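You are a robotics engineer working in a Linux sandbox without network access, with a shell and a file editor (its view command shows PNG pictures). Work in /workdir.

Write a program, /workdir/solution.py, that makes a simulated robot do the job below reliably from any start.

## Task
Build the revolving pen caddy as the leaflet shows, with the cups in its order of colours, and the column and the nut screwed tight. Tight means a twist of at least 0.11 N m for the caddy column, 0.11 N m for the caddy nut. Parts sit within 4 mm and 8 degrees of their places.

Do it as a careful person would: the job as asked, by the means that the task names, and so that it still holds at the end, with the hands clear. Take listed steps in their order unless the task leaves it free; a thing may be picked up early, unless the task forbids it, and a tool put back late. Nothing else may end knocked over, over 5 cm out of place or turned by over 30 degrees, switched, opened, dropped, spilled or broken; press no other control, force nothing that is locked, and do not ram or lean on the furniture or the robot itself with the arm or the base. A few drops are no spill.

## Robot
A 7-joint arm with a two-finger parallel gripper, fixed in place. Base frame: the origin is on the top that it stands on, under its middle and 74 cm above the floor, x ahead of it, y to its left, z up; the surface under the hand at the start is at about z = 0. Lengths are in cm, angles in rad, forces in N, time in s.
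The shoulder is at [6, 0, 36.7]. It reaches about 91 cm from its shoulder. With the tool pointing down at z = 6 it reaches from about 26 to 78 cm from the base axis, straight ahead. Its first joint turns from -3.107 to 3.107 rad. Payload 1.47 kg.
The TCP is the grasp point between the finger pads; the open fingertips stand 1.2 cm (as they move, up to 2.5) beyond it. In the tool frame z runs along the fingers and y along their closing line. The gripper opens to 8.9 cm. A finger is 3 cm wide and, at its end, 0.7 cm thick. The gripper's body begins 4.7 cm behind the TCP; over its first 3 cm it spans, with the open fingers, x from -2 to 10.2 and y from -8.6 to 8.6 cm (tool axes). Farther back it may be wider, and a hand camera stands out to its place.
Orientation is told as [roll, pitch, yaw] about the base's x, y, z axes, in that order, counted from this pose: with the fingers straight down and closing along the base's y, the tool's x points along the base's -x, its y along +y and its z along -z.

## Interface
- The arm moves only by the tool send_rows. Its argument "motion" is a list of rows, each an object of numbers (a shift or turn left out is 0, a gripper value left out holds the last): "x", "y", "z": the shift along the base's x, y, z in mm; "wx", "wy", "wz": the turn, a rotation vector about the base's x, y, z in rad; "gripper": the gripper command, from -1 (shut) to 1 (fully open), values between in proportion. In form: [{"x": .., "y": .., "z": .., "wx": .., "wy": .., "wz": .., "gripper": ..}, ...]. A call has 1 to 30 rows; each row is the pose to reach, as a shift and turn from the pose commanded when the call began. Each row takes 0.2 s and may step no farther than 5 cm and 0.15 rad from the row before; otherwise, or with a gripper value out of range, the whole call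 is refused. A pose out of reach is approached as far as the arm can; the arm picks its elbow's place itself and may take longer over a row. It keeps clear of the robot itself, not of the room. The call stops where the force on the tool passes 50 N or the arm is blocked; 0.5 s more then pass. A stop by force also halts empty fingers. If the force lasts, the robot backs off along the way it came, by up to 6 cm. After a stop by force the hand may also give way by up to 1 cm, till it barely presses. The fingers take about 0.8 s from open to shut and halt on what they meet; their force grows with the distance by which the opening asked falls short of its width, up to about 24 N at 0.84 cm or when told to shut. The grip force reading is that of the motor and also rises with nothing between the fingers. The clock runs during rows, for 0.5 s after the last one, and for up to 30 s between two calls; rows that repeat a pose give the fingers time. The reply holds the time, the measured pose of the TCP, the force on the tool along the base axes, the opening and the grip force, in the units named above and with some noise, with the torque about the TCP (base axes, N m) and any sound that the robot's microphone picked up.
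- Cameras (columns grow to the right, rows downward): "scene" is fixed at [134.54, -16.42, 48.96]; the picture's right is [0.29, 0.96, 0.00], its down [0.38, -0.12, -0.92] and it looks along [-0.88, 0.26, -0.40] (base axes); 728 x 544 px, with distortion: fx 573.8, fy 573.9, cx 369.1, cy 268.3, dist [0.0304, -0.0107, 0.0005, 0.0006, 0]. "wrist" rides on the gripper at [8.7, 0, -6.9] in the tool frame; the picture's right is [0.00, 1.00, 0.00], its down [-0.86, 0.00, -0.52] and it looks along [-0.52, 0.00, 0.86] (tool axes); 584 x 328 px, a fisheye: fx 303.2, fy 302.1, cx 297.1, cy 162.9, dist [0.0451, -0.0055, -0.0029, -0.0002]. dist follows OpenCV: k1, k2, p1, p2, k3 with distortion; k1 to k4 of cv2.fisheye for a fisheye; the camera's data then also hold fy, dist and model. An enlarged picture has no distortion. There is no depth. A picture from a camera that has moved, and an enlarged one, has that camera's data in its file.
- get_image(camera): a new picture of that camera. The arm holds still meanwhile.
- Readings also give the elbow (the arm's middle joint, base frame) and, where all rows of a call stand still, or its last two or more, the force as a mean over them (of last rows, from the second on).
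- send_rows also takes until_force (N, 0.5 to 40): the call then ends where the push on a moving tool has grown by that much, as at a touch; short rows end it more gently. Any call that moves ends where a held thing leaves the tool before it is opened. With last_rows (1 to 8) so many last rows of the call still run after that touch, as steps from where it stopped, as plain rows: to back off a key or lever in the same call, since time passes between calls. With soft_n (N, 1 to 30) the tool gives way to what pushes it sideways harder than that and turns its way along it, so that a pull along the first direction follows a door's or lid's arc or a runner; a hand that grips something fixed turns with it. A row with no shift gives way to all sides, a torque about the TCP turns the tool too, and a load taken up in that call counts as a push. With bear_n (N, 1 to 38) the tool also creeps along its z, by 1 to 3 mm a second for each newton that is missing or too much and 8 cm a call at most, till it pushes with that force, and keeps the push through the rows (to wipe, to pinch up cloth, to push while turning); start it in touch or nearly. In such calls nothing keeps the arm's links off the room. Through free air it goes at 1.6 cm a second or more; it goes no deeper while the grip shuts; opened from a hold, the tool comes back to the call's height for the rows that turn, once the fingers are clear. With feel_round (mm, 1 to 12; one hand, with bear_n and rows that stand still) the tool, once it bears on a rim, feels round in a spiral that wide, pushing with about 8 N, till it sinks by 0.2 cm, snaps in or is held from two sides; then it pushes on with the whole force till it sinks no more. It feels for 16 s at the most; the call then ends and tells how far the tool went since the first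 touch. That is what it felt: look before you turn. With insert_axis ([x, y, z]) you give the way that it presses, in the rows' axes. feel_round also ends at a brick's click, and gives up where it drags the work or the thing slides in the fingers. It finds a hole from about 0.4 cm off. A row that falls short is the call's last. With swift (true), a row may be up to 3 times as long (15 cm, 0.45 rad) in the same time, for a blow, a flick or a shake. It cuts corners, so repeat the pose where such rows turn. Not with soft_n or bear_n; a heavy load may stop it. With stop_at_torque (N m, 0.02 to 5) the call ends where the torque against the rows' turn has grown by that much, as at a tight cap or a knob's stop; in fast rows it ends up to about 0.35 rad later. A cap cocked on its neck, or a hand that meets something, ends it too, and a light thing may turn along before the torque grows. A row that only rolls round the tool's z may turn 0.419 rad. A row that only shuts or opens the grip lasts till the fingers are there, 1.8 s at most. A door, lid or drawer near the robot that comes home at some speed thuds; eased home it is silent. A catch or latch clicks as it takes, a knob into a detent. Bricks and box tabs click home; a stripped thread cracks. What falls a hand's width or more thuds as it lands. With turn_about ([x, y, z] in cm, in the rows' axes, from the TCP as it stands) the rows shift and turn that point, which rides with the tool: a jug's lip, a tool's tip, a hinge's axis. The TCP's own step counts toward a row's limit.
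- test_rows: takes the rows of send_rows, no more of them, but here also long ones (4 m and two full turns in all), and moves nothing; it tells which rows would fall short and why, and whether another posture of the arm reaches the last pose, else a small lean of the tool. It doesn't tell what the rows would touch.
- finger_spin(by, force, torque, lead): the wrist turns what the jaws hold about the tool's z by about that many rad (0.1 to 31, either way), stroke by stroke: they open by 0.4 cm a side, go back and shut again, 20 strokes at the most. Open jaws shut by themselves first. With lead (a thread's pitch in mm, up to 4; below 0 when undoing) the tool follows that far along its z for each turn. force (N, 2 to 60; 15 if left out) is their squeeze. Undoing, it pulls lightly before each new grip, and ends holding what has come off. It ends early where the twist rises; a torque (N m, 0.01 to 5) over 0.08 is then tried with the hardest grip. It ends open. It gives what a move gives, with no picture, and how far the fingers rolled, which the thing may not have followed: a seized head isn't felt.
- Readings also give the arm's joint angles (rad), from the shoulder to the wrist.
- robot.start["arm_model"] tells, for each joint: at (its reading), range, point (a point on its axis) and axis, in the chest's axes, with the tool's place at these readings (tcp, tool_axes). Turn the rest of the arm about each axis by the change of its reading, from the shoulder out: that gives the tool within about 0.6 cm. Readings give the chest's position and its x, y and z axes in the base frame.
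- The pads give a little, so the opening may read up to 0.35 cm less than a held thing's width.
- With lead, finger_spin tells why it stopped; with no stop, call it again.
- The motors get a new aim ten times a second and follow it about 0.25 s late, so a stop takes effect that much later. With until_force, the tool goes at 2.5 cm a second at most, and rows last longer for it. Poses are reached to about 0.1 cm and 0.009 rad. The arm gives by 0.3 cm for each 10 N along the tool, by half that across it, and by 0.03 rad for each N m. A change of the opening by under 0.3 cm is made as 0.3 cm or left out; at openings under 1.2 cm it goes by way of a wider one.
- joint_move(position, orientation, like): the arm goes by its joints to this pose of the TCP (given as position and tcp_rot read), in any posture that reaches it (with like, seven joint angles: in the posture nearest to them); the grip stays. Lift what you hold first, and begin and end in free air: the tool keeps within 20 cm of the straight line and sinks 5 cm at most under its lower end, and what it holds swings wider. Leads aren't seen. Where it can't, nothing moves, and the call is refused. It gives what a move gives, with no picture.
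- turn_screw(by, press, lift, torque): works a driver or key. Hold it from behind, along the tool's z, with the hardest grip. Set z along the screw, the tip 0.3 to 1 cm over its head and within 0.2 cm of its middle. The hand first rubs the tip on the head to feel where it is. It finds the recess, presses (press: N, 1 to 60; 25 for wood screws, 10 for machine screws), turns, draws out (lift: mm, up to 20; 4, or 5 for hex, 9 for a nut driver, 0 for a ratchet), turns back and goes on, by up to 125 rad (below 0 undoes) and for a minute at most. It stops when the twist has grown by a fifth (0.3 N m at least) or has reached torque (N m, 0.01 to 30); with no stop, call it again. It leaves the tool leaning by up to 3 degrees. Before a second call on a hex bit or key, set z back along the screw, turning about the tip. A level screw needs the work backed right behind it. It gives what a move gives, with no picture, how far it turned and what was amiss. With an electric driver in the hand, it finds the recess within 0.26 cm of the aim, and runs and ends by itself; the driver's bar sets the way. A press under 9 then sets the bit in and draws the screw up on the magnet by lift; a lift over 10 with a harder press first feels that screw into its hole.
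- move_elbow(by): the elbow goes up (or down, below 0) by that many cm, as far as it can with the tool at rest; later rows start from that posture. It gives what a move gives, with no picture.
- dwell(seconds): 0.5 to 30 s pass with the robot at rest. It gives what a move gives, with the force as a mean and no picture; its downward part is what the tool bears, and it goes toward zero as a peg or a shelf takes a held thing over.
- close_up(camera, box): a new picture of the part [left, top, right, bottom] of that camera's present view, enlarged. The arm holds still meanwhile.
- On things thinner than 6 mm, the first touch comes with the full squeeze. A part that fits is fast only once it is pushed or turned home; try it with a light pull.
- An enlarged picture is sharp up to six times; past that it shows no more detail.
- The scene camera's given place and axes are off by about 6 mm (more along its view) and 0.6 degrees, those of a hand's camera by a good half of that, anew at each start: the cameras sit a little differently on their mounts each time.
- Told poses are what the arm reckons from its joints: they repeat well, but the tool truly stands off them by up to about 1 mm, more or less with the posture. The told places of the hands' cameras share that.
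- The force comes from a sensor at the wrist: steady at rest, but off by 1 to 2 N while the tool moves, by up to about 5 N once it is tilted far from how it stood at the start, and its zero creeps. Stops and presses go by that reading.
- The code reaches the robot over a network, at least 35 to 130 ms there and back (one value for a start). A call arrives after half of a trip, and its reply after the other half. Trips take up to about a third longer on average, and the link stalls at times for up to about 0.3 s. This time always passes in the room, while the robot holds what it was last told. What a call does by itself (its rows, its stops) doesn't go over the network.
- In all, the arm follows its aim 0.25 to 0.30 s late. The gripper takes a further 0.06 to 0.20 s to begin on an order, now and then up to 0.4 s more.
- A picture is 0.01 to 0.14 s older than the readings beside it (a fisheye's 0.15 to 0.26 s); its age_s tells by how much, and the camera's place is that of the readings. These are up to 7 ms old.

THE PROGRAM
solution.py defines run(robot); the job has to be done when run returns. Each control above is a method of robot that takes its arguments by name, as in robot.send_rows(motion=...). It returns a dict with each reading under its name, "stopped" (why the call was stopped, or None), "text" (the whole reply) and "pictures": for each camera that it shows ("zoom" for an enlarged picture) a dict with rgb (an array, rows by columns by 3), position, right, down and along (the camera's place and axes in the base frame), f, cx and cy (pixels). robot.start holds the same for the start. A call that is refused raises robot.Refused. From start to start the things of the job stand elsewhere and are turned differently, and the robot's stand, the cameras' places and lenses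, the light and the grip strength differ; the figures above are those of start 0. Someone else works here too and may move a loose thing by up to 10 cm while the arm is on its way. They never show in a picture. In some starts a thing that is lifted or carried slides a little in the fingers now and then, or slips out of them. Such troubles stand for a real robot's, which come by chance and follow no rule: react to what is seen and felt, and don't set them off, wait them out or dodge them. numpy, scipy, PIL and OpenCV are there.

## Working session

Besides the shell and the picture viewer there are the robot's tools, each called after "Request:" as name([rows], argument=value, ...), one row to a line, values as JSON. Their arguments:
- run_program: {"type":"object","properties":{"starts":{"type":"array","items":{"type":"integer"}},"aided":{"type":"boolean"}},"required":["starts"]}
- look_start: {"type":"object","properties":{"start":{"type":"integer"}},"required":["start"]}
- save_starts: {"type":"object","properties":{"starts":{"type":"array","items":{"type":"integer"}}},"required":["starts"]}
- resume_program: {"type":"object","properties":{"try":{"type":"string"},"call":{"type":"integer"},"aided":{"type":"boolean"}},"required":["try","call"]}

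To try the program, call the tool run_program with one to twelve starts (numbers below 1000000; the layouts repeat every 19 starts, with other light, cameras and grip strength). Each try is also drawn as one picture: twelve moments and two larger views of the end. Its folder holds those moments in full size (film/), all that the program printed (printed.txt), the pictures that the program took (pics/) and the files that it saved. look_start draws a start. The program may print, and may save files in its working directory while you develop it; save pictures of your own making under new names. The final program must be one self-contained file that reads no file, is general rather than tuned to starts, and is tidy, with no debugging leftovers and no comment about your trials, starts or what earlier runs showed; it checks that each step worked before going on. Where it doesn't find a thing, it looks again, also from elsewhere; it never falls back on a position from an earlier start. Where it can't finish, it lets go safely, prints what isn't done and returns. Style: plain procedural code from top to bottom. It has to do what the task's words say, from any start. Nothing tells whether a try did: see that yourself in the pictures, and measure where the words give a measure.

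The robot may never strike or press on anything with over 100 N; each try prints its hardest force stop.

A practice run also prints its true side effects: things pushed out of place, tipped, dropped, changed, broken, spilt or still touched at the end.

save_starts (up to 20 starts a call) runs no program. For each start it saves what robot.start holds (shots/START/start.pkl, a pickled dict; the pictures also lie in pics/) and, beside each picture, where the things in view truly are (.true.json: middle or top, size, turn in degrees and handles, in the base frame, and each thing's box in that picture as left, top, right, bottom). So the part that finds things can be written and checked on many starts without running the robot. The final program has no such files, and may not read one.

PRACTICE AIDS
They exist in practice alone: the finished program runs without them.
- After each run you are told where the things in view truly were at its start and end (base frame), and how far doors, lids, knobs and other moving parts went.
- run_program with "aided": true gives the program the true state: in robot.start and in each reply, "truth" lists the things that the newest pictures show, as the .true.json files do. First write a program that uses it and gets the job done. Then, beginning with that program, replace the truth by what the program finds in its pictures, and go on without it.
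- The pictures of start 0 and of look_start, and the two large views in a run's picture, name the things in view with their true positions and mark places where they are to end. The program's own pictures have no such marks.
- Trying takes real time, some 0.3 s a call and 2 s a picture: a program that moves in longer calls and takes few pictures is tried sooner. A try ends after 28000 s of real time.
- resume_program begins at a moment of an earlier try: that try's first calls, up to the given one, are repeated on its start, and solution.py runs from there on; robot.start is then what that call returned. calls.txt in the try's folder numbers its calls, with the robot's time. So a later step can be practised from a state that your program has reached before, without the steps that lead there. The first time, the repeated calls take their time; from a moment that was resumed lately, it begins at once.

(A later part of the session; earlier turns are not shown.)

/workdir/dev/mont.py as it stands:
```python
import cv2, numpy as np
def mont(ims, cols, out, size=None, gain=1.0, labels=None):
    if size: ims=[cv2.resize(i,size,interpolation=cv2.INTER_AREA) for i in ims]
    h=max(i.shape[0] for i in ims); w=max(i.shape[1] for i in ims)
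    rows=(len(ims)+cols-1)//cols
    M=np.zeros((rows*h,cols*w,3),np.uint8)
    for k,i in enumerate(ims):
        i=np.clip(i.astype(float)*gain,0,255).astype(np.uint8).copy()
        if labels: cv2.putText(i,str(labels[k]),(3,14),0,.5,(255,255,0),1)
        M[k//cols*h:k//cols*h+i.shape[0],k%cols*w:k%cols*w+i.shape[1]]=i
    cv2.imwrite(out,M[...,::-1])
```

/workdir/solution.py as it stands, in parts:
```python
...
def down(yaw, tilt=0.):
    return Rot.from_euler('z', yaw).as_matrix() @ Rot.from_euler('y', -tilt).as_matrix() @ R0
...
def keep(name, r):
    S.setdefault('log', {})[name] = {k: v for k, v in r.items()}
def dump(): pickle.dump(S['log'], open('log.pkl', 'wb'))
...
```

```bash
cd /workdir
mkdir -p src; cat > src/a_head.py <<'EOF'
"""Builds the revolving pen caddy.

The hand camera maps the kit.  Each part is then measured, gripped, measured again in the
fingers, lowered into its place under a force guard and checked in a last picture.  A part that
lies on its side, or stands where the large deck has to go, is first stood up on a free spot.
Lengths are in cm.  A part's pose is the middle "p" of its underside and its axis "a".
"""
import itertools

import cv2
import numpy as np
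from scipy.optimize import least_squares
from scipy.spatial.transform import Rotation

UP = np.array([0.0, 0.0, 1.0])
TOOL_DOWN = np.diag([-1.0, 1.0, -1.0])
CAMERA_AT = np.array([8.7, 0.0, -6.9])
CAMERA_AXES = np.array([[0.0, 1.0, 0.0], [-0.8556, 0.0, -0.5176], [-0.5176, 0.0, 0.8556]])
FULL_OPENING = 8.9
BOARD_HALF = np.array([34.0, 16.5])
BOARD_TOP = 0.9

# What is known at the moment: the robot, its last readings and the map of the table.
S = {}


class Trouble(Exception):
    """A step did not work."""

EOF
cat > src/b_arm.py <<'EOF'

# ---------------------------------------------------------------- geometry

def unit(v):
    return v / np.maximum(np.linalg.norm(v, axis=-1, keepdims=True), 1e-9)


def turn(axis, angle):
    """Rotation matrices about one axis, one for each angle."""
    k = np.cross(np.eye(3), axis)
    angle = np.asarray(angle, float)[..., None, None]
    return np.eye(3) + np.sin(angle) * k + (1 - np.cos(angle)) * (k @ k)


def angle_between(a, b):
    return np.degrees(np.arccos(np.clip(np.sum(unit(a) * unit(b), -1), -1, 1)))


def frame(axis):
    """The smallest rotation that takes the vertical to this axis."""
    swing = np.cross(UP, axis)
    if np.linalg.norm(swing) < 1e-6:
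        return np.eye(3) if axis[2] > 0 else TOOL_DOWN
    return turn(unit(swing), np.radians(angle_between(UP, axis)))


def circle(count):
    angle = np.arange(count) * 2 * np.pi / count
    return np.c_[np.cos(angle), np.sin(angle), np.zeros(count)]


# ---------------------------------------------------------------- kinematics

def load_arm(start):
    model, chest = start["arm_model"], np.array(start["chest position"])
    S["zero"], S["range"] = np.array(model["at"]), np.array(model["range"])
    S["pivots"], S["axes"] = np.array(model["point"]) + chest, unit(np.array(model["axis"]))
    S["tcp"] = np.array(model["tcp"]) + chest
    S["tool"] = Rotation.from_matrix(np.array(model["tool_axes"]).T).as_matrix()


def forward(q):
    """The tool's place and axes, and each joint's pivot and axis, for rows of joint angles."""
    q = np.atleast_2d(q)
    R, shift = np.tile(np.eye(3), (len(q), 1, 1)), np.zeros((len(q), 3))
    pivots, axes = [], []
    for i in range(7):
        pivots.append(R @ S["pivots"][i] + shift)
        axes.append(R @ S["axes"][i])
        R = R @ turn(S["axes"][i], q[:, i] - S["zero"][i])
        shift = pivots[-1] - R @ S["pivots"][i]
    return R @ S["tcp"] + shift, R @ S["tool"], np.stack(pivots, 1), np.stack(axes, 1)


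def postures(p, R, q=None):
    """Joint angles with the elbow on top for these poses, and which of them are usable."""
    p, R = np.atleast_2d(p), R.reshape(-1, 3, 3)
    if q is None:
        wrist = p - 24.7 * R[:, :, 2] - S["pivots"][0]
        q = np.tile([0.0, 0.0, 0.0, 1.9, 0.0, 1.2, 0.0], (len(p), 1))
        q[:, 0] = np.arctan2(wrist[:, 1], wrist[:, 0])
        now = forward(q)[1]
        q[:, 6] = np.arctan2(np.sum(R[:, :, 0] * now[:, :, 1], 1), np.sum(R[:, :, 0] * now[:, :, 0], 1))
    q = np.array(q)
    for _ in range(30):
        at, now, pivots, axes = forward(q)
        miss = np.c_[p - at, 25 * Rotation.from_matrix(R @ now.transpose(0, 2, 1)).as_rotvec()]
        if np.abs(miss).max() < 0.02:
            break
        Jt = np.concatenate([np.cross(axes, at[:, None] - pivots), 25 * axes], 2)
        Jt[:, 2] = 0
        step = (Jt @ np.linalg.solve(Jt.transpose(0, 2, 1) @ Jt + 3 * np.eye(6), miss[..., None]))[..., 0]
        q += step / np.maximum(1, np.abs(step).max(1) / 0.4)[:, None]
        q[:, 3] = np.clip(q[:, 3], 0.55, 3.2)
    q[:, 6] = (q[:, 6] + np.pi) % (2 * np.pi) - np.pi
    usable = np.all((q > S["range"][:, 0] + 0.07) & (q < S["range"][:, 1] - 0.07), 1)
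    usable &= (np.abs(miss).max(1) < 0.1) & (q[:, 3] > 0.68) & (np.abs(q[:, 4]) < 2.0)
    return q, usable & (np.abs(q[:, 5]) > 0.22) & (np.abs(q[:, 0]) < 2.3)


# ---------------------------------------------------------------- room to move

def fingertip(opening):
    """How far the fingertips stand beyond the TCP."""
    return 5.5 * np.sqrt(1 - ((opening / 2 - 0.95) / 5.5) ** 2) - 3.04


def hand_balls(opening):
    """The hand as rows of x, y, z, radius and the gap to keep, in the tool frame."""
    half, tip = opening / 2, fingertip(opening)
    elbow = np.array([np.interp(opening, [0, 4, 8.9], v) for v in ([4.5, 6.3, 8.0], [-4.6, -5.2, -7.2])])
    side = [(x, half + 0.35, tip - z, 0.35, 0.12)
            for x in (-1.15, -0.38, 0.38, 1.15) for z in (0.35, 1.1, 1.9, 2.8, 3.65)]
    side += [(x, half + 0.95, tip - z, 0.42, 0.2) for x in (-0.4, 0.4) for z in (1.25, 2.1, 3.0, 3.9)]
    side += [(x, half + 1.05, tip - 4.7, 0.75, 0.3) for x in (-0.8, 0.8)]
    side += [(0, half + 2.4, tip - 6.0, 1.0, 0.3), (0, *elbow, 1.0, 0.4),
             (0, (elbow[0] + 5) / 2, elbow[1] - 1, 1.0, 0.4)]
    side += [(x, y, -5.9, 1.2, 0.4) for x in (-1.1, 1.1) for y in (0.8, 2.4, 3.9)]
    side += [(x, y, -8.5, 2.0, 0.5) for x in (-0.8, 0.8) for y in (1.1, 3.2)]
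    side += [(x, 2.2, -12.0, 3.0, 0.5) for x in (-0.5, 0.5)]
    side += [(-4.4, 0.7, z, 1.45, 0.4) for z in (-8.8, -10.8)] + [(0, 4.4, -16.6, 1.3, 0.5)]
    middle = [(0, 0, -16.0, 4.4, 0.6), (0, 0, -20.0, 4.6, 0.8), (0, 0, -24.5, 5.0, 0.8),
              (9.4, 0, -8.8, 2.2, 0.5), (7.0, 0, -10.3, 1.0, 0.5), (5.0, 0, -11.8, 1.0, 0.5)]
    return np.vstack([side, np.array(side) * [1, -1, 1, 1, 1], middle])


def part_balls(part):
    """Points on the outline of a part, in the form of hand_balls."""
    points = [mid + radius * circle(int(8 + 3 * radius)) + height * UP
              for mid, radius, low, high in KIT[part["kind"]]["solids"] if not np.any(mid)
              for height in np.linspace(low, high, 2 + int((high - low) / 2.5))]
    points = part["p"] + np.vstack(points) @ frame(part["a"]).T
    return np.c_[points, np.zeros(len(points)), np.full(len(points), 0.1)]


def cylinders_of(parts):
    """Rows of middle, axis, radius and half length of the solids that these parts are made of."""
    rows = [np.r_[part["p"] + axes_of(part) @ (mid + (low + high) / 2 * UP), part["a"], radius, (high - low) / 2]
            for part in parts for mid, radius, low, high in KIT[part["kind"]]["solids"]]
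    return np.array(rows).reshape(-1, 8)


def axes_of(part):
    return frame(part["a"]) @ turn(UP, part.get("spin", 0.0))


def cylinder_distance(points, cylinder):
    offset = points - cylinder[:3]
    along = offset @ cylinder[3:6]
    out = np.sqrt(np.maximum(np.sum(offset * offset, -1) - along ** 2, 0)) - cylinder[6]
    along = np.abs(along) - cylinder[7]
    return np.hypot(np.maximum(out, 0), np.maximum(along, 0)) + np.minimum(np.maximum(out, along), 0)


def box_distance(points, box):
    middle, axes, half = box
    out = np.abs((points - middle) @ axes) - half
    return np.linalg.norm(np.maximum(out, 0), axis=-1) + np.minimum(out.max(-1), 0)


def room_distance(points, cylinders, near):
    """Distance from points to the table, the boxes of the map and the cylinders; exact up to near."""
    distance = points[..., 2].copy()
    flat = points.reshape(-1, 3)
    low, high = flat.min(0), flat.max(0)
    for box in S["boxes"].values():
        if np.linalg.norm(box[0] - np.clip(box[0], low, high)) < np.linalg.norm(box[2]) + near:
            distance = np.minimum(distance, box_distance(points, box))
    for cylinder in cylinders:
        if np.linalg.norm(cylinder[:3] - np.clip(cylinder[:3], low, high)) < np.hypot(*cylinder[6:]) + near:
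            distance = np.minimum(distance, cylinder_distance(points, cylinder))
    return distance


def hand_room(p, R, balls, cylinders):
    """The free room round each ball at each pose, beyond the gap that it has to keep."""
    points = p[:, None] + balls[:, :3] @ R.transpose(0, 2, 1)
    own = np.vstack([cylinders, S["posts"]])
    return room_distance(points, own, 9.0) - balls[:, 3] - balls[:, 4]


def arm_room(q, cylinders):
    """The free room round the forearm and the wrist in each posture."""
    pivots = forward(q)[2]
    share = np.array([0.0, 0.35, 0.7, 1.0])[:, None]
    points = pivots[:, None, 3] * (1 - share) + pivots[:, None, 4] * share
    return (room_distance(points, cylinders, 12.0) - [8.0, 7.0, 7.0, 8.0]).min(1)


def carried_balls(opening):
    held = S["held"]
    return np.vstack([hand_balls(opening)] + ([part_balls(held)] if held else []))


# ---------------------------------------------------------------- moving

def note(reply):
    """Keeps the readings of a reply."""
    S["p"], S["q"] = np.array(reply["position"], float), np.array(reply["joint angles"], float)
    S["R"] = Rotation.from_euler("xyz", reply["tcp_rot"]).as_matrix() @ TOOL_DOWN
    S["opening"] = reply["grip_width"]
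    S["force"] = np.array(reply.get("mean force", reply["contact_force"]), float)
    return reply


def row(shift, spin=(0, 0, 0)):
    return dict(zip(("x", "y", "z", "wx", "wy", "wz"), map(float, np.r_[10 * np.array(shift), spin])))


def set_opening(opening):
    return note(S["robot"].send_rows(motion=[{"gripper": float(np.clip(2 * opening / FULL_OPENING - 1, -1, 1))}]))


def slide(p, R=None, step=3.0, **guards):
    """Moves the tool along a straight line; returns why it was stopped, or None."""
    R = S["R"] if R is None else R
    shift, spin = p - S["p"], Rotation.from_matrix(R @ S["R"].T).as_rotvec()
    count = int(np.clip(np.ceil(max(np.linalg.norm(shift) / step, np.linalg.norm(spin) / 0.12)), 1, 30))
    rows = [row(shift * i / count, spin * i / count) for i in range(1, count + 1)]
    return note(S["robot"].send_rows(motion=rows, **guards))["stopped"]


def way_is_clear(start, end, balls, cylinders, gap):
    """Whether the joints can go straight from one posture to the other."""
    count = int(np.abs((end - start) * [3, 3, 2, 2, 1.5, 1.5, 0.6]).max() / 0.07) + 3
    share = np.linspace(0, 1, count)
    q = start + (end - start) * share[:, None]
    p, R = forward(q)[:2]
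    room = np.minimum(hand_room(p, R, balls, cylinders).min(1), arm_room(q, cylinders))
    gone = np.r_[0, np.cumsum(np.linalg.norm(np.diff(p, axis=0), axis=1))]
    need = np.minimum(gap, np.minimum(room[0] + 0.1 * gone, room[-1] + 0.1 * (gone[-1] - gone)) - 0.3)
    return bool(np.all(room >= need))


def raised(q, share):
    """A posture on the way from this one to a high one with the tool down."""
    return q + share * (np.array([q[0], -0.2, 0.0, 1.75, 0.0, 1.59, q[6]]) - q)


def joint_move(q, pose=None):
    p, R = pose or [v[0] for v in forward(q)[:2]]
    angles = Rotation.from_matrix(R @ TOOL_DOWN).as_euler("xyz")
    reply = note(S["robot"].joint_move(position=p.tolist(), orientation=angles.tolist(), like=q.tolist()))
    if reply["stopped"]:
        raise Trouble("stopped on the way: " + reply["stopped"])


def travel(p, R, q):
    """Goes to a pose in free air, by the lowest way that is clear of everything on the map."""
    shares = (0.0, 0.15, 0.3, 0.5, 0.75, 1.0)
    balls, cylinders = carried_balls(S["opening"]), cylinders_of(S["parts"])
    refusals = 0
    for first, last in sorted(itertools.product(shares, shares), key=lambda s: sum(s) + 0.1 * np.count_nonzero(s)):
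        way = [S["q"]] + [raised(S["q"], first)] * (first > 0) + [raised(q, last)] * (last > 0) + [q]
        legs = list(zip(way, way[1:]))
        if not all(way_is_clear(a, b, balls, cylinders, 2.0) for a, b in legs):
            continue
        stops = [a + (b - a) * share for a, b in legs
                 for share in np.linspace(0, 1, 2 + int(abs(b[0] - a[0]) / 1.2))[1:]]
        try:
            for stop in stops[:-1]:
                joint_move(stop)
            joint_move(q, (p, R))
            return
        except S["robot"].Refused:
            refusals += 1
            if refusals > 3:
                break
    raise Trouble("no clear way for the arm")


def begin(robot):
    S.clear()
    S.update(robot=robot, parts=[], held=None, mount=np.zeros(6))
    S["boxes"] = {"stand": (np.array([0.0, 3.5, 8.2]), np.eye(3), np.array([14.0, 17.5, 1.8]))}
    S["posts"] = np.array([[6, 0, 27, 0, 0, 1, 6.8, 17], [0, 0, 3.3, 0, 0, 1, 13, 3.3],
                           [-10, 17.5, 60, 0, 0, 1, 3.5, 50]], float)
    load_arm(robot.start)
    note(robot.start)

EOF
cat > dev/e5.py <<'EOF'
import pickle
KIT = {}
def run(robot):
    begin(robot); log = []
    def shot(tag):
        r = robot.get_image(camera='wrist'); log.append((tag, r['pictures']['wrist'], r['truth']))
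    slide(np.r_[S['p'][:2], 42.]); set_opening(0.0)
    T = {}
    for az in np.radians([80, 40, 0, -40, -80]):
        R = turn(UP, az) @ turn(np.array([1., 0, 0]), -0.45) @ turn(UP, np.pi / 2) @ TOOL_DOWN
        p = S['pivots'][0] * [1, 1, 0] + turn(UP, az) @ [44, 0, 56] - R @ CAMERA_AT
        q, ok = postures(p, R); print(q.round(2), ok, p.round(1), (R @ CAMERA_AXES[2]).round(2))
        travel(p, R, q[0]); shot('sweep')
        for t in log[-1][2]: T[t['name']] = t
    log.append(('scene', robot.get_image(camera='scene')['pictures']['scene'], []))
    col = T['caddy column']; u = turn(UP, np.radians(col['yaw']))
    mid = np.array(col['centre']) * [1, 1, 0] - u @ [20, -5, 0]
    for s, t in ((-22, -4), (0, 4), (22, -4), (12, 16), (24, 16)):
        c = mid + u @ [s, t, 44]
        best = None
        for yaw in np.arange(12) * np.pi / 6:
            R = turn(UP, yaw) @ turn(np.array([0, 1., 0]), 0.4) @ TOOL_DOWN
            for pull in np.arange(0, 30, 3.):
                p = c - R @ CAMERA_AT - pull * unit(c * [1, 1, 0] - [6, 0, 0]) * np.sign(np.hypot(c[0] - 6, c[1]) - 45)
                q, ok = postures(p, R)
                if ok[0]: break
            cost = pull + abs(q[0, 6] - S['q'][6]) + 20 * abs(R[:, 1] @ u[:, 1]) + 100 * (not ok[0])
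            if best is None or cost < best[0]: best = (cost, p, R, q[0])
        travel(*best[1:]); shot('board')
    pickle.dump(log, open('log.pkl', 'wb')); print('\n' * 900)
EOF
cat src/a_head.py src/b_arm.py dev/e5.py > solution.py; python3 - <<'EOF'
exec(open('solution.py').read())
import types
st=pickle.load(open('shots/0/start.pkl','rb'))
begin(types.SimpleNamespace(start=st))
for az in np.radians([80, 40, 0, -40, -80]):
    R = turn(UP, az) @ turn(np.array([1., 0, 0]), -0.45) @ turn(UP, np.pi / 2) @ TOOL_DOWN
    p = S['pivots'][0] * [1, 1, 0] + turn(UP, az) @ [44, 0, 56] - R @ CAMERA_AT
    q, ok = postures(p, R); print(q.round(2), ok, p.round(1), (R @ CAMERA_AXES[2]).round(2))
print(forward(raised(q[0],1))[0])
R = turn(np.array([0, 1., 0]), 0.4) @ TOOL_DOWN; print(R@CAMERA_AXES[2])
EOF
```

```text
[[ 1.74 -0.04  0.    1.74 -0.42  1.6   1.93]] [ True] [ 8.9 44.2 46. ] [-0.09  0.02 -1.  ]
[[ 1.04 -0.04  0.    1.74 -0.42  1.6   1.93]] [ True] [36.6 32.  46. ] [-0.06  0.07 -1.  ]
[[ 0.34 -0.04  0.    1.74 -0.42  1.6   1.93]] [ True] [50.   4.8 46. ] [ 0.    0.09 -1.  ]
[[-0.36 -0.04  0.    1.74 -0.42  1.6   1.93]] [ True] [ 42.8 -24.6  46. ] [ 0.06  0.07 -1.  ]
[[-1.05 -0.04  0.    1.74 -0.42  1.6   1.93]] [ True] [ 18.4 -42.5  46. ] [ 0.09  0.02 -1.  ]
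[[ 26.24846699 -35.69809971  50.25472748]]
[ 0.14355484  0.         -0.98962272]
```

```bash
cd /workdir; sed -i "s/; print(q.round(2), ok, p.round(1), (R @ CAMERA_AXES\[2\]).round(2))//; s/; print('\\\\n' \* 900)//" dev/e5.py; cat src/a_head.py src/b_arm.py dev/e5.py > solution.py; grep -n print dev/e5.py
```

```text
(no output)
```

Request:
run_program(starts=[0,3,4,5,6,7,9,10,11,13,17,18], aided=true)

```text
start 0: the program ran to its end; ended at 38 s after 24 calls; force stops 0; side effects: none; picture: runs/008_start0/film.png
truly, at the start (base frame, cm): bearing ring middle [49.8, 1.1, 1.5], turned 2.0 degrees; large deck middle [26.5, 14.5, 2.5], turned 0.0 degrees; brass collar middle [25.8, 0.1, 1.4], turned -91.0 degrees; small deck middle [36.5, -1.5, 2.1], turned 0.0 degrees; red pen cup middle [70.6, 17.0, 4.9], turned -125.0 degrees; yellow pen cup middle [52.9, -5.8, 4.9], turned -32.0 degrees; green pen cup middle [82.7, -3.7, 4.9], turned 72.0 degrees; blue pen cup middle [79.0, 20.5, 4.9], turned 0.0 degrees; orange pen cup middle [79.8, 4.4, 4.9], turned -138.0 degrees; clip pot middle [62.5, 14.3, 2.4], turned 128.0 degrees; clip pot middle [40.5, 10.0, 2.4], turned -87.0 degrees; clip pot middle [64.2, -9.6, 1.9], turned 150.0 degrees; clip pot middle [65.3, 2.5, 2.4], turned 139.0 degrees; caddy column middle [70.0, 3.5, 6.8], turned 0.0 degrees; caddy nut middle [57.8, 3.5, 2.4], turned -131.0 degrees; yellow school t-shirt middle [17.0, 40.4, 3.2], its own corners (two of the hem, then the upper outer ends) [[15.5, 48.9, 0.2], [17.4, 41.2, 0.1], [7.1, 35.6, 0.1], [24.3, 46.1, 0.1]], the middle of its top edge [14.2, 31.4, 0.2], 20% lying open
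truly, at the end (base frame, cm): bearing ring middle [49.8, 1.1, 1.5], turned 2.0 degrees; large deck middle [26.5, 14.5, 2.5], turned 0.0 degrees; brass collar middle [25.8, 0.1, 1.4], turned -91.0 degrees; small deck middle [36.5, -1.5, 2.1], turned 0.0 degrees; red pen cup middle [70.6, 17.0, 4.9], turned -125.0 degrees; yellow pen cup middle [52.9, -5.8, 4.9], turned -32.0 degrees; green pen cup middle [82.7, -3.7, 4.9], turned 72.0 degrees; blue pen cup middle [79.0, 20.5, 4.9], turned 0.0 degrees; orange pen cup middle [79.8, 4.4, 4.9], turned -138.0 degrees; clip pot middle [62.5, 14.3, 2.4], turned 128.0 degrees; clip pot middle [40.5, 10.0, 2.4], turned -87.0 degrees; clip pot middle [64.2, -9.6, 1.9], turned 150.0 degrees; clip pot middle [65.3, 2.5, 2.4], turned 139.0 degrees; caddy column middle [70.0, 3.5, 6.8], turned 0.0 degrees; caddy nut middle [57.8, 3.5, 2.4], turned -131.0 degrees; leaflet middle [74.1, 45.0, 13.3], turned -12.0 degrees

start 3: the program crashed; ended at 25 s after 16 calls; force stops 0; side effects: none; picture: runs/008_start3/film.png
truly, at the start (base frame, cm): bearing ring middle [33.2, -0.2, 1.5], turned -105.0 degrees; large deck middle [35.4, -13.5, 2.5], turned 90.0 degrees; brass collar middle [55.6, -12.5, 1.4], turned 139.0 degrees; small deck middle [51.4, -3.5, 2.1], turned 90.0 degrees; red pen cup middle [39.9, 22.1, 4.9], turned 13.0 degrees; yellow pen cup middle [52.5, 6.5, 4.9], turned 102.0 degrees; green pen cup middle [46.4, 50.3, 2.4], turned 173.0 degrees; blue pen cup middle [29.4, 39.0, 4.9], turned 90.0 degrees; orange pen cup middle [48.7, 13.9, 4.9], turned 34.0 degrees; clip pot middle [46.2, 22.3, 2.4], turned 0.0 degrees; clip pot middle [56.8, 16.4, 2.4], turned -87.0 degrees; clip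 pot middle [38.4, 34.6, 2.4], turned 50.0 degrees; clip pot middle [39.1, 0.5, 2.4], turned -91.0 degrees; caddy column middle [46.4, 30.0, 6.8], turned 90.0 degrees; caddy nut middle [33.0, 25.3, 2.4], turned 65.0 degrees; leaflet middle [6.9, 36.5, 13.3], turned 105.0 degrees
truly, at the end (base frame, cm): bearing ring middle [33.2, -0.2, 1.5], turned -105.0 degrees; large deck middle [35.4, -13.5, 2.5], turned 90.0 degrees; brass collar middle [55.6, -12.5, 1.4], turned 139.0 degrees; small deck middle [51.4, -3.5, 2.1], turned 90.0 degrees; red pen cup middle [39.9, 22.1, 4.9], turned 13.0 degrees; yellow pen cup middle [52.5, 6.5, 4.9], turned 102.0 degrees; green pen cup middle [46.4, 50.3, 2.4], turned 173.0 degrees; blue pen cup middle [29.4, 39.0, 4.9], turned 90.0 degrees; orange pen cup middle [48.7, 13.9, 4.9], turned 34.0 degrees; clip pot middle [46.2, 22.3, 2.4], turned 0.0 degrees; clip pot middle [56.8, 16.4, 2.4], turned -87.0 degrees; clip pot middle [38.4, 34.6, 2.4], turned 50.0 degrees; clip pot middle [39.1, 0.5, 2.4], turned -91.0 degrees; caddy column middle [46.4, 30.0, 6.8], turned 90.0 degrees; caddy nut middle [33.0, 25.3, 2.4], turned 65.0 degrees; caddy foot middle [36.4, 10.0, 5.0], turned 90.0 degrees
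Traceback (most recent call last):
  File "solution.py", line 318, in run
    travel(*best[1:]); shot('board')
    ~~~~~~^^^^^^^^^^^
  File "solution.py", line 272, in travel
    joint_move(q, (p, R))
    ~~~~~~~~~~^^^^^^^^^^^
  File "solution.py", line 254, in joint_move
    raise Trouble("stopped on the way: " + reply["stopped"])
<run_path>.Trouble: stopped on the way: the arm was blocked (upper arm on something outside); the commanded pose is now the measured one

start 4: the program ran to its end; ended at 29 s after 24 calls; force stops 0; side effects: none; picture: runs/008_start4/film.png
truly, at the start (base frame, cm): bearing ring middle [45.5, -16.8, 1.5], turned 126.0 degrees; large deck middle [25.5, -13.5, 2.5], turned 90.0 degrees; brass collar middle [44.2, -24.5, 1.2], turned 107.0 degrees; small deck middle [41.5, -3.5, 2.1], turned 90.0 degrees; red pen cup middle [23.3, 20.9, 4.9], turned 72.0 degrees; yellow pen cup middle [44.2, 21.4, 4.9], turned 98.0 degrees; green pen cup middle [46.4, 43.3, 4.9], turned 93.0 degrees; blue pen cup middle [19.5, 39.0, 4.9], turned 90.0 degrees; orange pen cup middle [28.6, 38.3, 4.9], turned 140.0 degrees; clip pot middle [38.1, 20.3, 2.4], turned -6.0 degrees; clip pot middle [38.5, 13.2, 2.4], turned 155.0 degrees; clip pot middle [38.5, 40.7, 2.4], turned 152.0 degrees; clip pot middle [40.9, 28.2, 2.4], turned 179.0 degrees; caddy column middle [36.5, 30.0, 6.8], turned 90.0 degrees; caddy nut middle [38.0, 34.3, 2.4], turned -161.0 degrees; caddy kit board middle [31.5, 10.0, 1.5], turned 90.0 degrees
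truly, at the end (base frame, cm): bearing ring middle [45.5, -16.8, 1.5], turned 126.0 degrees; large deck middle [25.5, -13.5, 2.5], turned 90.0 degrees; brass collar middle [44.2, -24.5, 1.2], turned 107.0 degrees; small deck middle [41.5, -3.5, 2.1], turned 90.0 degrees; red pen cup middle [23.3, 20.9, 4.9], turned 72.0 degrees; yellow pen cup middle [44.2, 21.4, 4.9], turned 98.0 degrees; green pen cup middle [46.4, 43.3, 4.9], turned 93.0 degrees; blue pen cup middle [19.5, 39.0, 4.9], turned 90.0 degrees; orange pen cup middle [28.6, 38.3, 4.9], turned 140.0 degrees; clip pot middle [38.1, 20.3, 2.4], turned -6.0 degrees; clip pot middle [38.5, 13.2, 2.4], turned 155.0 degrees; clip pot middle [38.5, 40.7, 2.4], turned 152.0 degrees; clip pot middle [40.9, 28.2, 2.4], turned 179.0 degrees; caddy column middle [36.5, 30.0, 6.8], turned 90.0 degrees; caddy nut middle [38.0, 34.3, 2.4], turned -161.0 degrees; leaflet middle [-3.9, 42.7, 13.3], turned 103.0 degrees

start 5: the program crashed; ended at 27 s after 27 calls; force stops 0; side effects: none; picture: runs/008_start5/film.png
truly, at the start (base frame, cm): bearing ring middle [51.6, 24.7, 1.2], turned 40.0 degrees; large deck middle [34.6, 8.5, 2.5], turned 135.0 degrees; brass collar middle [23.5, 16.3, 1.4], turned 7.0 degrees; small deck middle [38.9, 26.9, 2.1], turned 135.0 degrees; red pen cup middle [16.9, 43.1, 4.9], turned 66.0 degrees; yellow pen cup middle [6.5, 43.8, 4.9], turned 14.0 degrees; green pen cup middle [1.3, 50.6, 4.9], turned 2.0 degrees; blue pen cup middle [-6.7, 41.4, 4.9], turned 135.0 degrees; orange pen cup middle [8.7, 31.2, 4.9], turned -64.0 degrees; clip pot middle [13.9, 60.3, 2.4], turned -41.0 degrees; clip pot middle [34.2, 43.0, 1.9], turned 69.0 degrees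; clip pot middle [33.1, 34.1, 2.4], turned 35.0 degrees; clip pot middle [24.7, 38.3, 2.4], turned 134.0 degrees; caddy column middle [11.6, 47.0, 6.8], turned 135.0 degrees; caddy nut middle [16.3, 52.8, 2.4], turned -161.0 degrees; caddy kit board middle [22.3, 29.4, 1.5], turned 135.0 degrees
truly, at the end (base frame, cm): bearing ring middle [51.6, 24.7, 1.2], turned 40.0 degrees; large deck middle [34.6, 8.5, 2.5], turned 135.0 degrees; brass collar middle [23.5, 16.3, 1.4], turned 7.0 degrees; small deck middle [38.9, 26.9, 2.1], turned 135.0 degrees; red pen cup middle [16.9, 43.1, 4.9], turned 66.0 degrees; yellow pen cup middle [6.5, 43.8, 4.9], turned 14.0 degrees; green pen cup middle [1.3, 50.6, 4.9], turned 2.0 degrees; blue pen cup middle [-6.7, 41.4, 4.9], turned 135.0 degrees; orange pen cup middle [8.7, 31.2, 4.9], turned -64.0 degrees; clip pot middle [13.9, 60.3, 2.4], turned -41.0 degrees; clip pot middle [34.2, 43.0, 1.9], turned 69.0 degrees; clip pot middle [33.1, 34.1, 2.4], turned 35.0 degrees; clip pot middle [24.7, 38.3, 2.4], turned 134.0 degrees; caddy column middle [11.6, 47.0, 6.8], turned 135.0 degrees; caddy nut middle [16.3, 52.8, 2.4], turned -161.0 degrees
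Traceback (most recent call last):
  File "solution.py", line 318, in run
    travel(*best[1:]); shot('board')
    ~~~~~~^^^^^^^^^^^
  File "solution.py", line 278, in travel
    raise Trouble("no clear way for the arm")
<run_path>.Trouble: no clear way for the arm

start 6: the program ran to its end; ended at 31 s after 25 calls; force stops 0; side effects: none; picture: runs/008_start6/film.png
truly, at the start (base frame, cm): bearing ring middle [74.5, 20.7, 1.5], turned 22.0 degrees; large deck middle [73.5, 5.5, 2.5], turned -180.0 degrees; brass collar middle [80.1, 27.9, 1.4], turned -70.0 degrees; small deck middle [63.9, 25.1, 2.1], turned 86.0 degrees; red pen cup middle [37.4, 22.8, 4.9], turned 16.0 degrees; yellow pen cup middle [30.0, -0.5, 4.9], turned -180.0 degrees; green pen cup middle [26.6, 27.2, 4.9], turned -83.0 degrees; blue pen cup middle [21.0, -0.5, 4.9], turned -180.0 degrees; orange pen cup middle [19.0, 5.7, 4.9], turned 177.0 degrees; clip pot middle [60.3, 0.5, 2.4], turned -164.0 degrees; clip pot middle [19.8, 21.9, 2.4], turned 101.0 degrees; clip pot middle [53.1, 17.9, 2.4], turned -139.0 degrees; clip pot middle [37.5, 12.9, 2.4], turned 120.0 degrees; caddy column middle [30.0, 16.5, 6.8], turned -180.0 degrees; caddy nut middle [38.7, 2.1, 2.4], turned -56.0 degrees; caddy foot middle [50.0, 6.5, 5.0], turned -180.0 degrees
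truly, at the end (base frame, cm): bearing ring middle [74.5, 20.7, 1.5], turned 22.0 degrees; large deck middle [73.5, 5.5, 2.5], turned -180.0 degrees; brass collar middle [80.1, 27.9, 1.4], turned -70.0 degrees; small deck middle [63.9, 25.1, 2.1], turned 86.0 degrees; red pen cup middle [37.4, 22.8, 4.9], turned 16.0 degrees; yellow pen cup middle [30.0, -0.5, 4.9], turned -180.0 degrees; green pen cup middle [26.6, 27.2, 4.9], turned -83.0 degrees; blue pen cup middle [21.0, -0.5, 4.9], turned -180.0 degrees; orange pen cup middle [19.0, 5.7, 4.9], turned 177.0 degrees; clip pot middle [60.3, 0.5, 2.4], turned -164.0 degrees; clip pot middle [19.8, 21.9, 2.4], turned 101.0 degrees; clip pot middle [53.1, 17.9, 2.4], turned -139.0 degrees; clip pot middle [37.5, 12.9, 2.4], turned 120.0 degrees; caddy column middle [30.0, 16.5, 6.8], turned -180.0 degrees; caddy nut middle [38.7, 2.1, 2.4], turned -56.0 degrees; leaflet middle [24.9, -24.5, 13.3], turned 177.0 degrees

start 7: the program ran to its end; ended at 30 s after 24 calls; force stops 0; side effects: none; picture: runs/008_start7/film.png
truly, at the start (base frame, cm): bearing ring middle [43.9, 7.2, 1.5], turned 179.0 degrees; large deck middle [25.5, -13.5, 2.5], turned 90.0 degrees; brass collar middle [30.4, 0.5, 1.4], turned 117.0 degrees; small deck middle [41.5, -3.5, 2.1], turned 90.0 degrees; red pen cup middle [40.3, 18.0, 4.9], turned 30.0 degrees; yellow pen cup middle [24.1, 31.7, 4.9], turned 104.0 degrees; green pen cup middle [40.7, 41.5, 4.9], turned -10.0 degrees; blue pen cup middle [19.5, 39.0, 4.9], turned 90.0 degrees; orange pen cup middle [21.9, 20.7, 4.9], turned 159.0 degrees; clip pot middle [44.5, -27.3, 1.6], turned -2.0 degrees; clip pot middle [39.9, 35.4, 2.4], turned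 76.0 degrees; clip pot middle [31.7, 22.0, 2.4], turned -44.0 degrees; clip pot middle [40.8, 24.7, 2.4], turned -94.0 degrees; caddy column middle [36.5, 30.0, 6.8], turned 90.0 degrees; caddy nut middle [35.2, 35.1, 2.4], turned 111.0 degrees; caddy kit board middle [31.5, 10.0, 1.5], turned 90.0 degrees
truly, at the end (base frame, cm): bearing ring middle [43.9, 7.2, 1.5], turned 179.0 degrees; large deck middle [25.5, -13.5, 2.5], turned 90.0 degrees; brass collar middle [30.4, 0.5, 1.4], turned 117.0 degrees; small deck middle [41.5, -3.5, 2.1], turned 90.0 degrees; red pen cup middle [40.3, 18.0, 4.9], turned 30.0 degrees; yellow pen cup middle [24.1, 31.7, 4.9], turned 104.0 degrees; green pen cup middle [40.7, 41.5, 4.9], turned -10.0 degrees; blue pen cup middle [19.5, 39.0, 4.9], turned 90.0 degrees; orange pen cup middle [21.9, 20.7, 4.9], turned 159.0 degrees; clip pot middle [44.5, -27.3, 1.6], turned -2.0 degrees; clip pot middle [39.9, 35.4, 2.4], turned 76.0 degrees; clip pot middle [31.7, 22.0, 2.4], turned -44.0 degrees; clip pot middle [40.8, 24.7, 2.4], turned -94.0 degrees; caddy column middle [36.5, 30.0, 6.8], turned 90.0 degrees; caddy nut middle [35.2, 35.1, 2.4], turned 111.0 degrees; leaflet middle [-6.3, 45.8, 13.3], turned 100.0 degrees

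start 9: the program crashed; ended at 26 s after 24 calls; force stops 0; side effects: none; picture: runs/008_start9/film.png
truly, at the start (base frame, cm): bearing ring middle [55.5, -49.8, 1.5], turned 135.0 degrees; large deck middle [41.7, -62.2, 2.5], turned 135.0 degrees; brass collar middle [66.3, -53.6, 1.0], turned -155.0 degrees; small deck middle [46.0, -43.8, 2.1], turned 135.0 degrees; red pen cup middle [24.0, -19.2, 4.9], turned 136.0 degrees; yellow pen cup middle [34.9, -37.7, 4.9], turned 116.0 degrees; green pen cup middle [8.3, -16.9, 4.9], turned -107.0 degrees; blue pen cup middle [0.4, -29.3, 4.9], turned 135.0 degrees; orange pen cup middle [17.3, -34.5, 4.9], turned 40.0 degrees; clip pot middle [43.7, -28.3, 1.6], turned 140.0 degrees; clip pot middle [10.9, -26.9, 2.4], turned 54.0 degrees; clip pot middle [32.8, -51.3, 2.4], turned -145.0 degrees; clip pot middle [24.3, -8.8, 1.6], turned 139.0 degrees; caddy column middle [18.7, -23.7, 6.8], turned 135.0 degrees; caddy nut middle [-3.1, -22.6, 1.5], turned 138.0 degrees
truly, at the end (base frame, cm): bearing ring middle [55.5, -49.8, 1.5], turned 135.0 degrees; large deck middle [41.7, -62.2, 2.5], turned 135.0 degrees; brass collar middle [66.3, -53.6, 1.0], turned -155.0 degrees; small deck middle [46.0, -43.8, 2.1], turned 135.0 degrees; red pen cup middle [24.0, -19.2, 4.9], turned 136.0 degrees; yellow pen cup middle [34.9, -37.7, 4.9], turned 116.0 degrees; green pen cup middle [8.3, -16.9, 4.9], turned -107.0 degrees; blue pen cup middle [0.4, -29.3, 4.9], turned 135.0 degrees; orange pen cup middle [17.3, -34.5, 4.9], turned 40.0 degrees; clip pot middle [43.7, -28.3, 1.6], turned 140.0 degrees; clip pot middle [10.9, -26.9, 2.4], turned 54.0 degrees; clip pot middle [32.8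, -51.3, 2.4], turned -145.0 degrees; clip pot middle [24.3, -8.8, 1.6], turned 139.0 degrees; caddy column middle [18.7, -23.7, 6.8], turned 135.0 degrees; caddy nut middle [-3.1, -22.6, 1.5], turned 138.0 degrees; caddy foot middle [25.8, -44.9, 5.0], turned 135.0 degrees
Traceback (most recent call last):
  File "solution.py", line 318, in run
    travel(*best[1:]); shot('board')
    ~~~~~~^^^^^^^^^^^
  File "solution.py", line 278, in travel
    raise Trouble("no clear way for the arm")
<run_path>.Trouble: no clear way for the arm

start 10: the program ran to its end; ended at 32 s after 23 calls; force stops 0; side effects: none; picture: runs/008_start10/film.png
truly, at the start (base frame, cm): bearing ring middle [52.8, 23.2, 1.5], turned -144.0 degrees; large deck middle [73.5, 5.5, 2.5], turned -180.0 degrees; brass collar middle [84.8, 22.1, 1.1], turned 77.0 degrees; small deck middle [63.5, 21.5, 2.1], turned -180.0 degrees; red pen cup middle [21.0, 8.0, 4.9], turned -180.0 degrees; yellow pen cup middle [28.1, 0.4, 4.9], turned -65.0 degrees; green pen cup middle [36.0, 18.3, 4.9], turned -37.0 degrees; blue pen cup middle [21.0, -0.5, 4.9], turned 180.0 degrees; orange pen cup middle [23.3, 27.2, 4.9], turned 159.0 degrees; clip pot middle [39.0, 10.5, 2.4], turned -157.0 degrees; clip pot middle [43.2, 19.5, 2.4], turned -93.0 degrees; clip pot middle [31.5, 31.0, 1.6], turned -4.0 degrees; clip pot middle [35.2, 1.6, 2.4], turned -173.0 degrees; caddy column middle [30.0, 16.5, 6.8], turned -180.0 degrees; caddy nut middle [12.5, 23.1, 1.5], turned 172.0 degrees; caddy foot middle [50.0, 6.5, 5.0], turned 180.0 degrees
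truly, at the end (base frame, cm): bearing ring middle [52.8, 23.2, 1.5], turned -144.0 degrees; large deck middle [73.5, 5.5, 2.5], turned -180.0 degrees; brass collar middle [84.8, 22.1, 1.1], turned 77.0 degrees; small deck middle [63.5, 21.5, 2.1], turned -180.0 degrees; red pen cup middle [21.0, 8.0, 4.9], turned -180.0 degrees; yellow pen cup middle [28.1, 0.4, 4.9], turned -65.0 degrees; green pen cup middle [36.0, 18.3, 4.9], turned -37.0 degrees; blue pen cup middle [21.0, -0.5, 4.9], turned 180.0 degrees; orange pen cup middle [23.3, 27.2, 4.9], turned 159.0 degrees; clip pot middle [39.0, 10.5, 2.4], turned -157.0 degrees; clip pot middle [43.2, 19.5, 2.4], turned -93.0 degrees; clip pot middle [31.5, 31.0, 1.6], turned -4.0 degrees; clip pot middle [35.2, 1.6, 2.4], turned -173.0 degrees; caddy column middle [30.0, 16.5, 6.8], turned -180.0 degrees; caddy nut middle [12.5, 23.1, 1.5], turned 172.0 degrees; leaflet middle [23.2, -23.4, 13.3], turned -179.0 degrees

start 11: the program crashed; ended at 30 s after 27 calls; force stops 0; side effects: none; picture: runs/008_start11/film.png
truly, at the start (base frame, cm): bearing ring middle [55.8, 15.9, 1.5], turned -145.0 degrees; large deck middle [34.6, 8.5, 2.5], turned 135.0 degrees; brass collar middle [47.7, 14.7, 1.4], turned -125.0 degrees; small deck middle [38.9, 26.9, 2.1], turned 135.0 degrees; red pen cup middle [4.1, 40.4, 4.9], turned -64.0 degrees; yellow pen cup middle [-0.9, 32.9, 4.9], turned -148.0 degrees; green pen cup middle [26.0, 48.1, 4.9], turned -87.0 degrees; blue pen cup middle [-6.7, 41.4, 4.9], turned 135.0 degrees; orange pen cup middle [3.4, 57.3, 4.9], turned 27.0 degrees; clip pot middle [43.7, 19.0, 2.4], turned 37.0 degrees; clip pot middle [16.0, 60.5, 2.0], turned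 -50.0 degrees; clip pot middle [11.2, 36.0, 2.4], turned -100.0 degrees; clip pot middle [5.3, 64.7, 1.6], turned 47.0 degrees; caddy column middle [11.6, 47.0, 6.8], turned 135.0 degrees; caddy nut middle [16.5, 43.6, 2.4], turned -31.0 degrees; caddy foot middle [18.7, 25.8, 5.0], turned 135.0 degrees
truly, at the end (base frame, cm): bearing ring middle [55.8, 15.9, 1.5], turned -145.0 degrees; large deck middle [34.6, 8.5, 2.5], turned 135.0 degrees; brass collar middle [47.7, 14.7, 1.4], turned -125.0 degrees; small deck middle [38.9, 26.9, 2.1], turned 135.0 degrees; red pen cup middle [4.1, 40.4, 4.9], turned -64.0 degrees; yellow pen cup middle [-0.9, 32.9, 4.9], turned -148.0 degrees; green pen cup middle [26.0, 48.1, 4.9], turned -87.0 degrees; blue pen cup middle [-6.7, 41.4, 4.9], turned 135.0 degrees; orange pen cup middle [3.4, 57.3, 4.9], turned 27.0 degrees; clip pot middle [43.7, 19.0, 2.4], turned 37.0 degrees; clip pot middle [16.0, 60.5, 2.0], turned -50.0 degrees; clip pot middle [11.2, 36.0, 2.4], turned -100.0 degrees; clip pot middle [5.3, 64.7, 1.6], turned 47.0 degrees; caddy column middle [11.6, 47.0, 6.8], turned 135.0 degrees; caddy nut middle [16.5, 43.6, 2.4], turned -31.0 degrees
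Traceback (most recent call last):
  File "solution.py", line 318, in run
    travel(*best[1:]); shot('board')
    ~~~~~~^^^^^^^^^^^
  File "solution.py", line 278, in travel
    raise Trouble("no clear way for the arm")
<run_path>.Trouble: no clear way for the arm

start 13: the program ran to its end; ended at 31 s after 24 calls; force stops 0; side effects: none; picture: runs/008_start13/film.png
truly, at the start (base frame, cm): bearing ring middle [44.0, -14.5, 1.5], turned 90.0 degrees; large deck middle [25.5, -13.5, 2.5], turned 90.0 degrees; brass collar middle [43.7, -22.1, 1.4], turned 130.0 degrees; small deck middle [41.5, -3.5, 2.1], turned 90.0 degrees; red pen cup middle [27.3, 50.6, 2.4], turned 177.0 degrees; yellow pen cup middle [22.1, 30.1, 4.9], turned 111.0 degrees; green pen cup middle [35.8, 41.9, 4.9], turned -177.0 degrees; blue pen cup middle [19.5, 39.0, 4.9], turned 90.0 degrees; orange pen cup middle [43.2, 28.1, 4.9], turned 48.0 degrees; clip pot middle [26.2, 19.0, 2.4], turned 91.0 degrees; clip pot middle [49.8, 12.9, 1.9], turned 107.0 degrees; clip pot middle [36.2, 21.6, 2.4], turned -24.0 degrees; clip pot middle [51.0, 42.7, 1.6], turned -95.0 degrees; caddy column middle [36.5, 30.0, 6.8], turned 90.0 degrees; caddy nut middle [39.1, 14.9, 2.4], turned 96.0 degrees; caddy foot middle [26.5, 10.0, 5.0], turned 90.0 degrees
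truly, at the end (base frame, cm): bearing ring middle [44.0, -14.5, 1.5], turned 90.0 degrees; large deck middle [25.5, -13.5, 2.5], turned 90.0 degrees; brass collar middle [43.7, -22.1, 1.4], turned 130.0 degrees; small deck middle [41.5, -3.5, 2.1], turned 90.0 degrees; red pen cup middle [27.3, 50.6, 2.4], turned 177.0 degrees; yellow pen cup middle [22.1, 30.1, 4.9], turned 111.0 degrees; green pen cup middle [35.8, 41.9, 4.9], turned -177.0 degrees; blue pen cup middle [19.5, 39.0, 4.9], turned 90.0 degrees; orange pen cup middle [43.2, 28.1, 4.9], turned 48.0 degrees; clip pot middle [26.2, 19.0, 2.4], turned 91.0 degrees; clip pot middle [49.8, 12.9, 1.9], turned 107.0 degrees; clip pot middle [36.2, 21.6, 2.4], turned -24.0 degrees; clip pot middle [51.0, 42.7, 1.6], turned -95.0 degrees; caddy column middle [36.5, 30.0, 6.8], turned 90.0 degrees; caddy nut middle [39.1, 14.9, 2.4], turned 96.0 degrees; leaflet middle [-1.2, 59.0, 13.3], turned 93.0 degrees

start 17: the program ran to its end; ended at 28 s after 24 calls; force stops 0; side effects: none; picture: runs/008_start17/film.png
truly, at the start (base frame, cm): bearing ring middle [75.4, 18.9, 1.2], turned 5.0 degrees; large deck middle [73.5, -4.5, 2.5], turned 180.0 degrees; brass collar middle [76.0, 10.7, 1.4], turned 38.0 degrees; small deck middle [61.5, 14.8, 2.1], turned -48.0 degrees; red pen cup middle [18.4, 0.9, 4.9], turned 63.0 degrees; yellow pen cup middle [38.8, -3.3, 4.9], turned -29.0 degrees; green pen cup middle [27.4, 15.2, 4.9], turned 172.0 degrees; blue pen cup middle [21.0, -10.5, 4.9], turned 180.0 degrees; orange pen cup middle [25.6, -4.1, 4.9], turned -180.0 degrees; clip pot middle [34.0, 17.7, 2.4], turned 79.0 degrees; clip pot middle [45.8, 14.0, 2.4], turned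 180.0 degrees; clip pot middle [40.6, 17.6, 2.4], turned 48.0 degrees; clip pot middle [40.0, 6.8, 2.4], turned 22.0 degrees; caddy column middle [30.0, 6.5, 6.8], turned 180.0 degrees; caddy nut middle [20.3, 12.9, 2.4], turned -60.0 degrees; caddy kit board middle [50.0, 1.5, 1.5], turned 180.0 degrees
truly, at the end (base frame, cm): bearing ring middle [75.4, 18.9, 1.2], turned 5.0 degrees; large deck middle [73.5, -4.5, 2.5], turned 180.0 degrees; brass collar middle [76.0, 10.7, 1.4], turned 38.0 degrees; small deck middle [61.5, 14.8, 2.1], turned -48.0 degrees; red pen cup middle [18.4, 0.9, 4.9], turned 63.0 degrees; yellow pen cup middle [38.8, -3.3, 4.9], turned -29.0 degrees; green pen cup middle [27.4, 15.2, 4.9], turned 172.0 degrees; blue pen cup middle [21.0, -10.5, 4.9], turned 180.0 degrees; orange pen cup middle [25.6, -4.1, 4.9], turned -180.0 degrees; clip pot middle [34.0, 17.7, 2.4], turned 79.0 degrees; clip pot middle [45.8, 14.0, 2.4], turned 180.0 degrees; clip pot middle [40.6, 17.6, 2.4], turned 48.0 degrees; clip pot middle [40.0, 6.8, 2.4], turned 22.0 degrees; caddy column middle [30.0, 6.5, 6.8], turned 180.0 degrees; caddy nut middle [20.3, 12.9, 2.4], turned -60.0 degrees; leaflet middle [23.4, -30.8, 13.3], turned 179.0 degrees

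start 18: the program ran to its end; ended at 32 s after 24 calls; force stops 0; side effects: none; picture: runs/008_start18/film.png
truly, at the start (base frame, cm): bearing ring middle [46.9, -15.7, 1.5], turned -24.0 degrees; large deck middle [25.5, -13.5, 2.5], turned 90.0 degrees; brass collar middle [46.4, -24.6, 1.1], turned 122.0 degrees; small deck middle [41.5, -3.5, 2.1], turned 90.0 degrees; red pen cup middle [49.9, 50.5, 2.4], turned 5.0 degrees; yellow pen cup middle [37.3, 7.2, 4.9], turned -141.0 degrees; green pen cup middle [27.0, 34.6, 4.9], turned -82.0 degrees; blue pen cup middle [19.5, 39.0, 4.9], turned 90.0 degrees; orange pen cup middle [29.3, 26.9, 4.9], turned 40.0 degrees; clip pot middle [46.0, 21.5, 2.4], turned -25.0 degrees; clip pot middle [21.3, 24.2, 2.4], turned 14.0 degrees; clip pot middle [38.5, 15.2, 2.4], turned -57.0 degrees; clip pot middle [38.1, 36.7, 2.4], turned -102.0 degrees; caddy column middle [36.5, 30.0, 6.8], turned 90.0 degrees; caddy nut middle [28.2, 44.6, 1.7], turned 90.0 degrees; leaflet middle [-1.1, 44.9, 13.3], turned 89.0 degrees
truly, at the end (base frame, cm): bearing ring middle [46.9, -15.7, 1.5], turned -24.0 degrees; large deck middle [25.5, -13.5, 2.5], turned 90.0 degrees; brass collar middle [46.4, -24.6, 1.1], turned 122.0 degrees; small deck middle [41.5, -3.5, 2.1], turned 90.0 degrees; red pen cup middle [49.9, 50.5, 2.4], turned 5.0 degrees; yellow pen cup middle [37.3, 7.2, 4.9], turned -141.0 degrees; green pen cup middle [27.0, 34.6, 4.9], turned -82.0 degrees; blue pen cup middle [19.5, 39.0, 4.9], turned 90.0 degrees; orange pen cup middle [29.3, 26.9, 4.9], turned 40.0 degrees; clip pot middle [46.0, 21.5, 2.4], turned -25.0 degrees; clip pot middle [21.3, 24.2, 2.4], turned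 14.0 degrees; clip pot middle [38.5, 15.2, 2.4], turned -57.0 degrees; clip pot middle [38.1, 36.7, 2.4], turned -102.0 degrees; caddy column middle [36.5, 30.0, 6.8], turned 90.0 degrees; caddy nut middle [28.2, 44.6, 1.7], turned 90.0 degrees; leaflet middle [-1.1, 44.9, 13.3], turned 89.0 degrees
```

```bash
cd /workdir; python3 -c "
import pickle,sys;sys.path.insert(0,'dev')
from mont import *
ims=[]
for s in (9,10):
    L=pickle.load(open('runs/008_start%d/log.pkl'%s,'rb'))
    ims+=[p['rgb'] for t,p,_ in L if t!='scene']
mont(ims,4,'dev/a.png',(467,262),1.2)
"
```

```text
Traceback (most recent call last):
  File "<string>", line 6, in <module>
    L=pickle.load(open('runs/008_start%d/log.pkl'%s,'rb'))
                  ~~~~^^^^^^^^^^^^^^^^^^^^^^^^^^^^^^^^^^^
FileNotFoundError: [Errno 2] No such file or directory: 'runs/008_start9/log.pkl'
```

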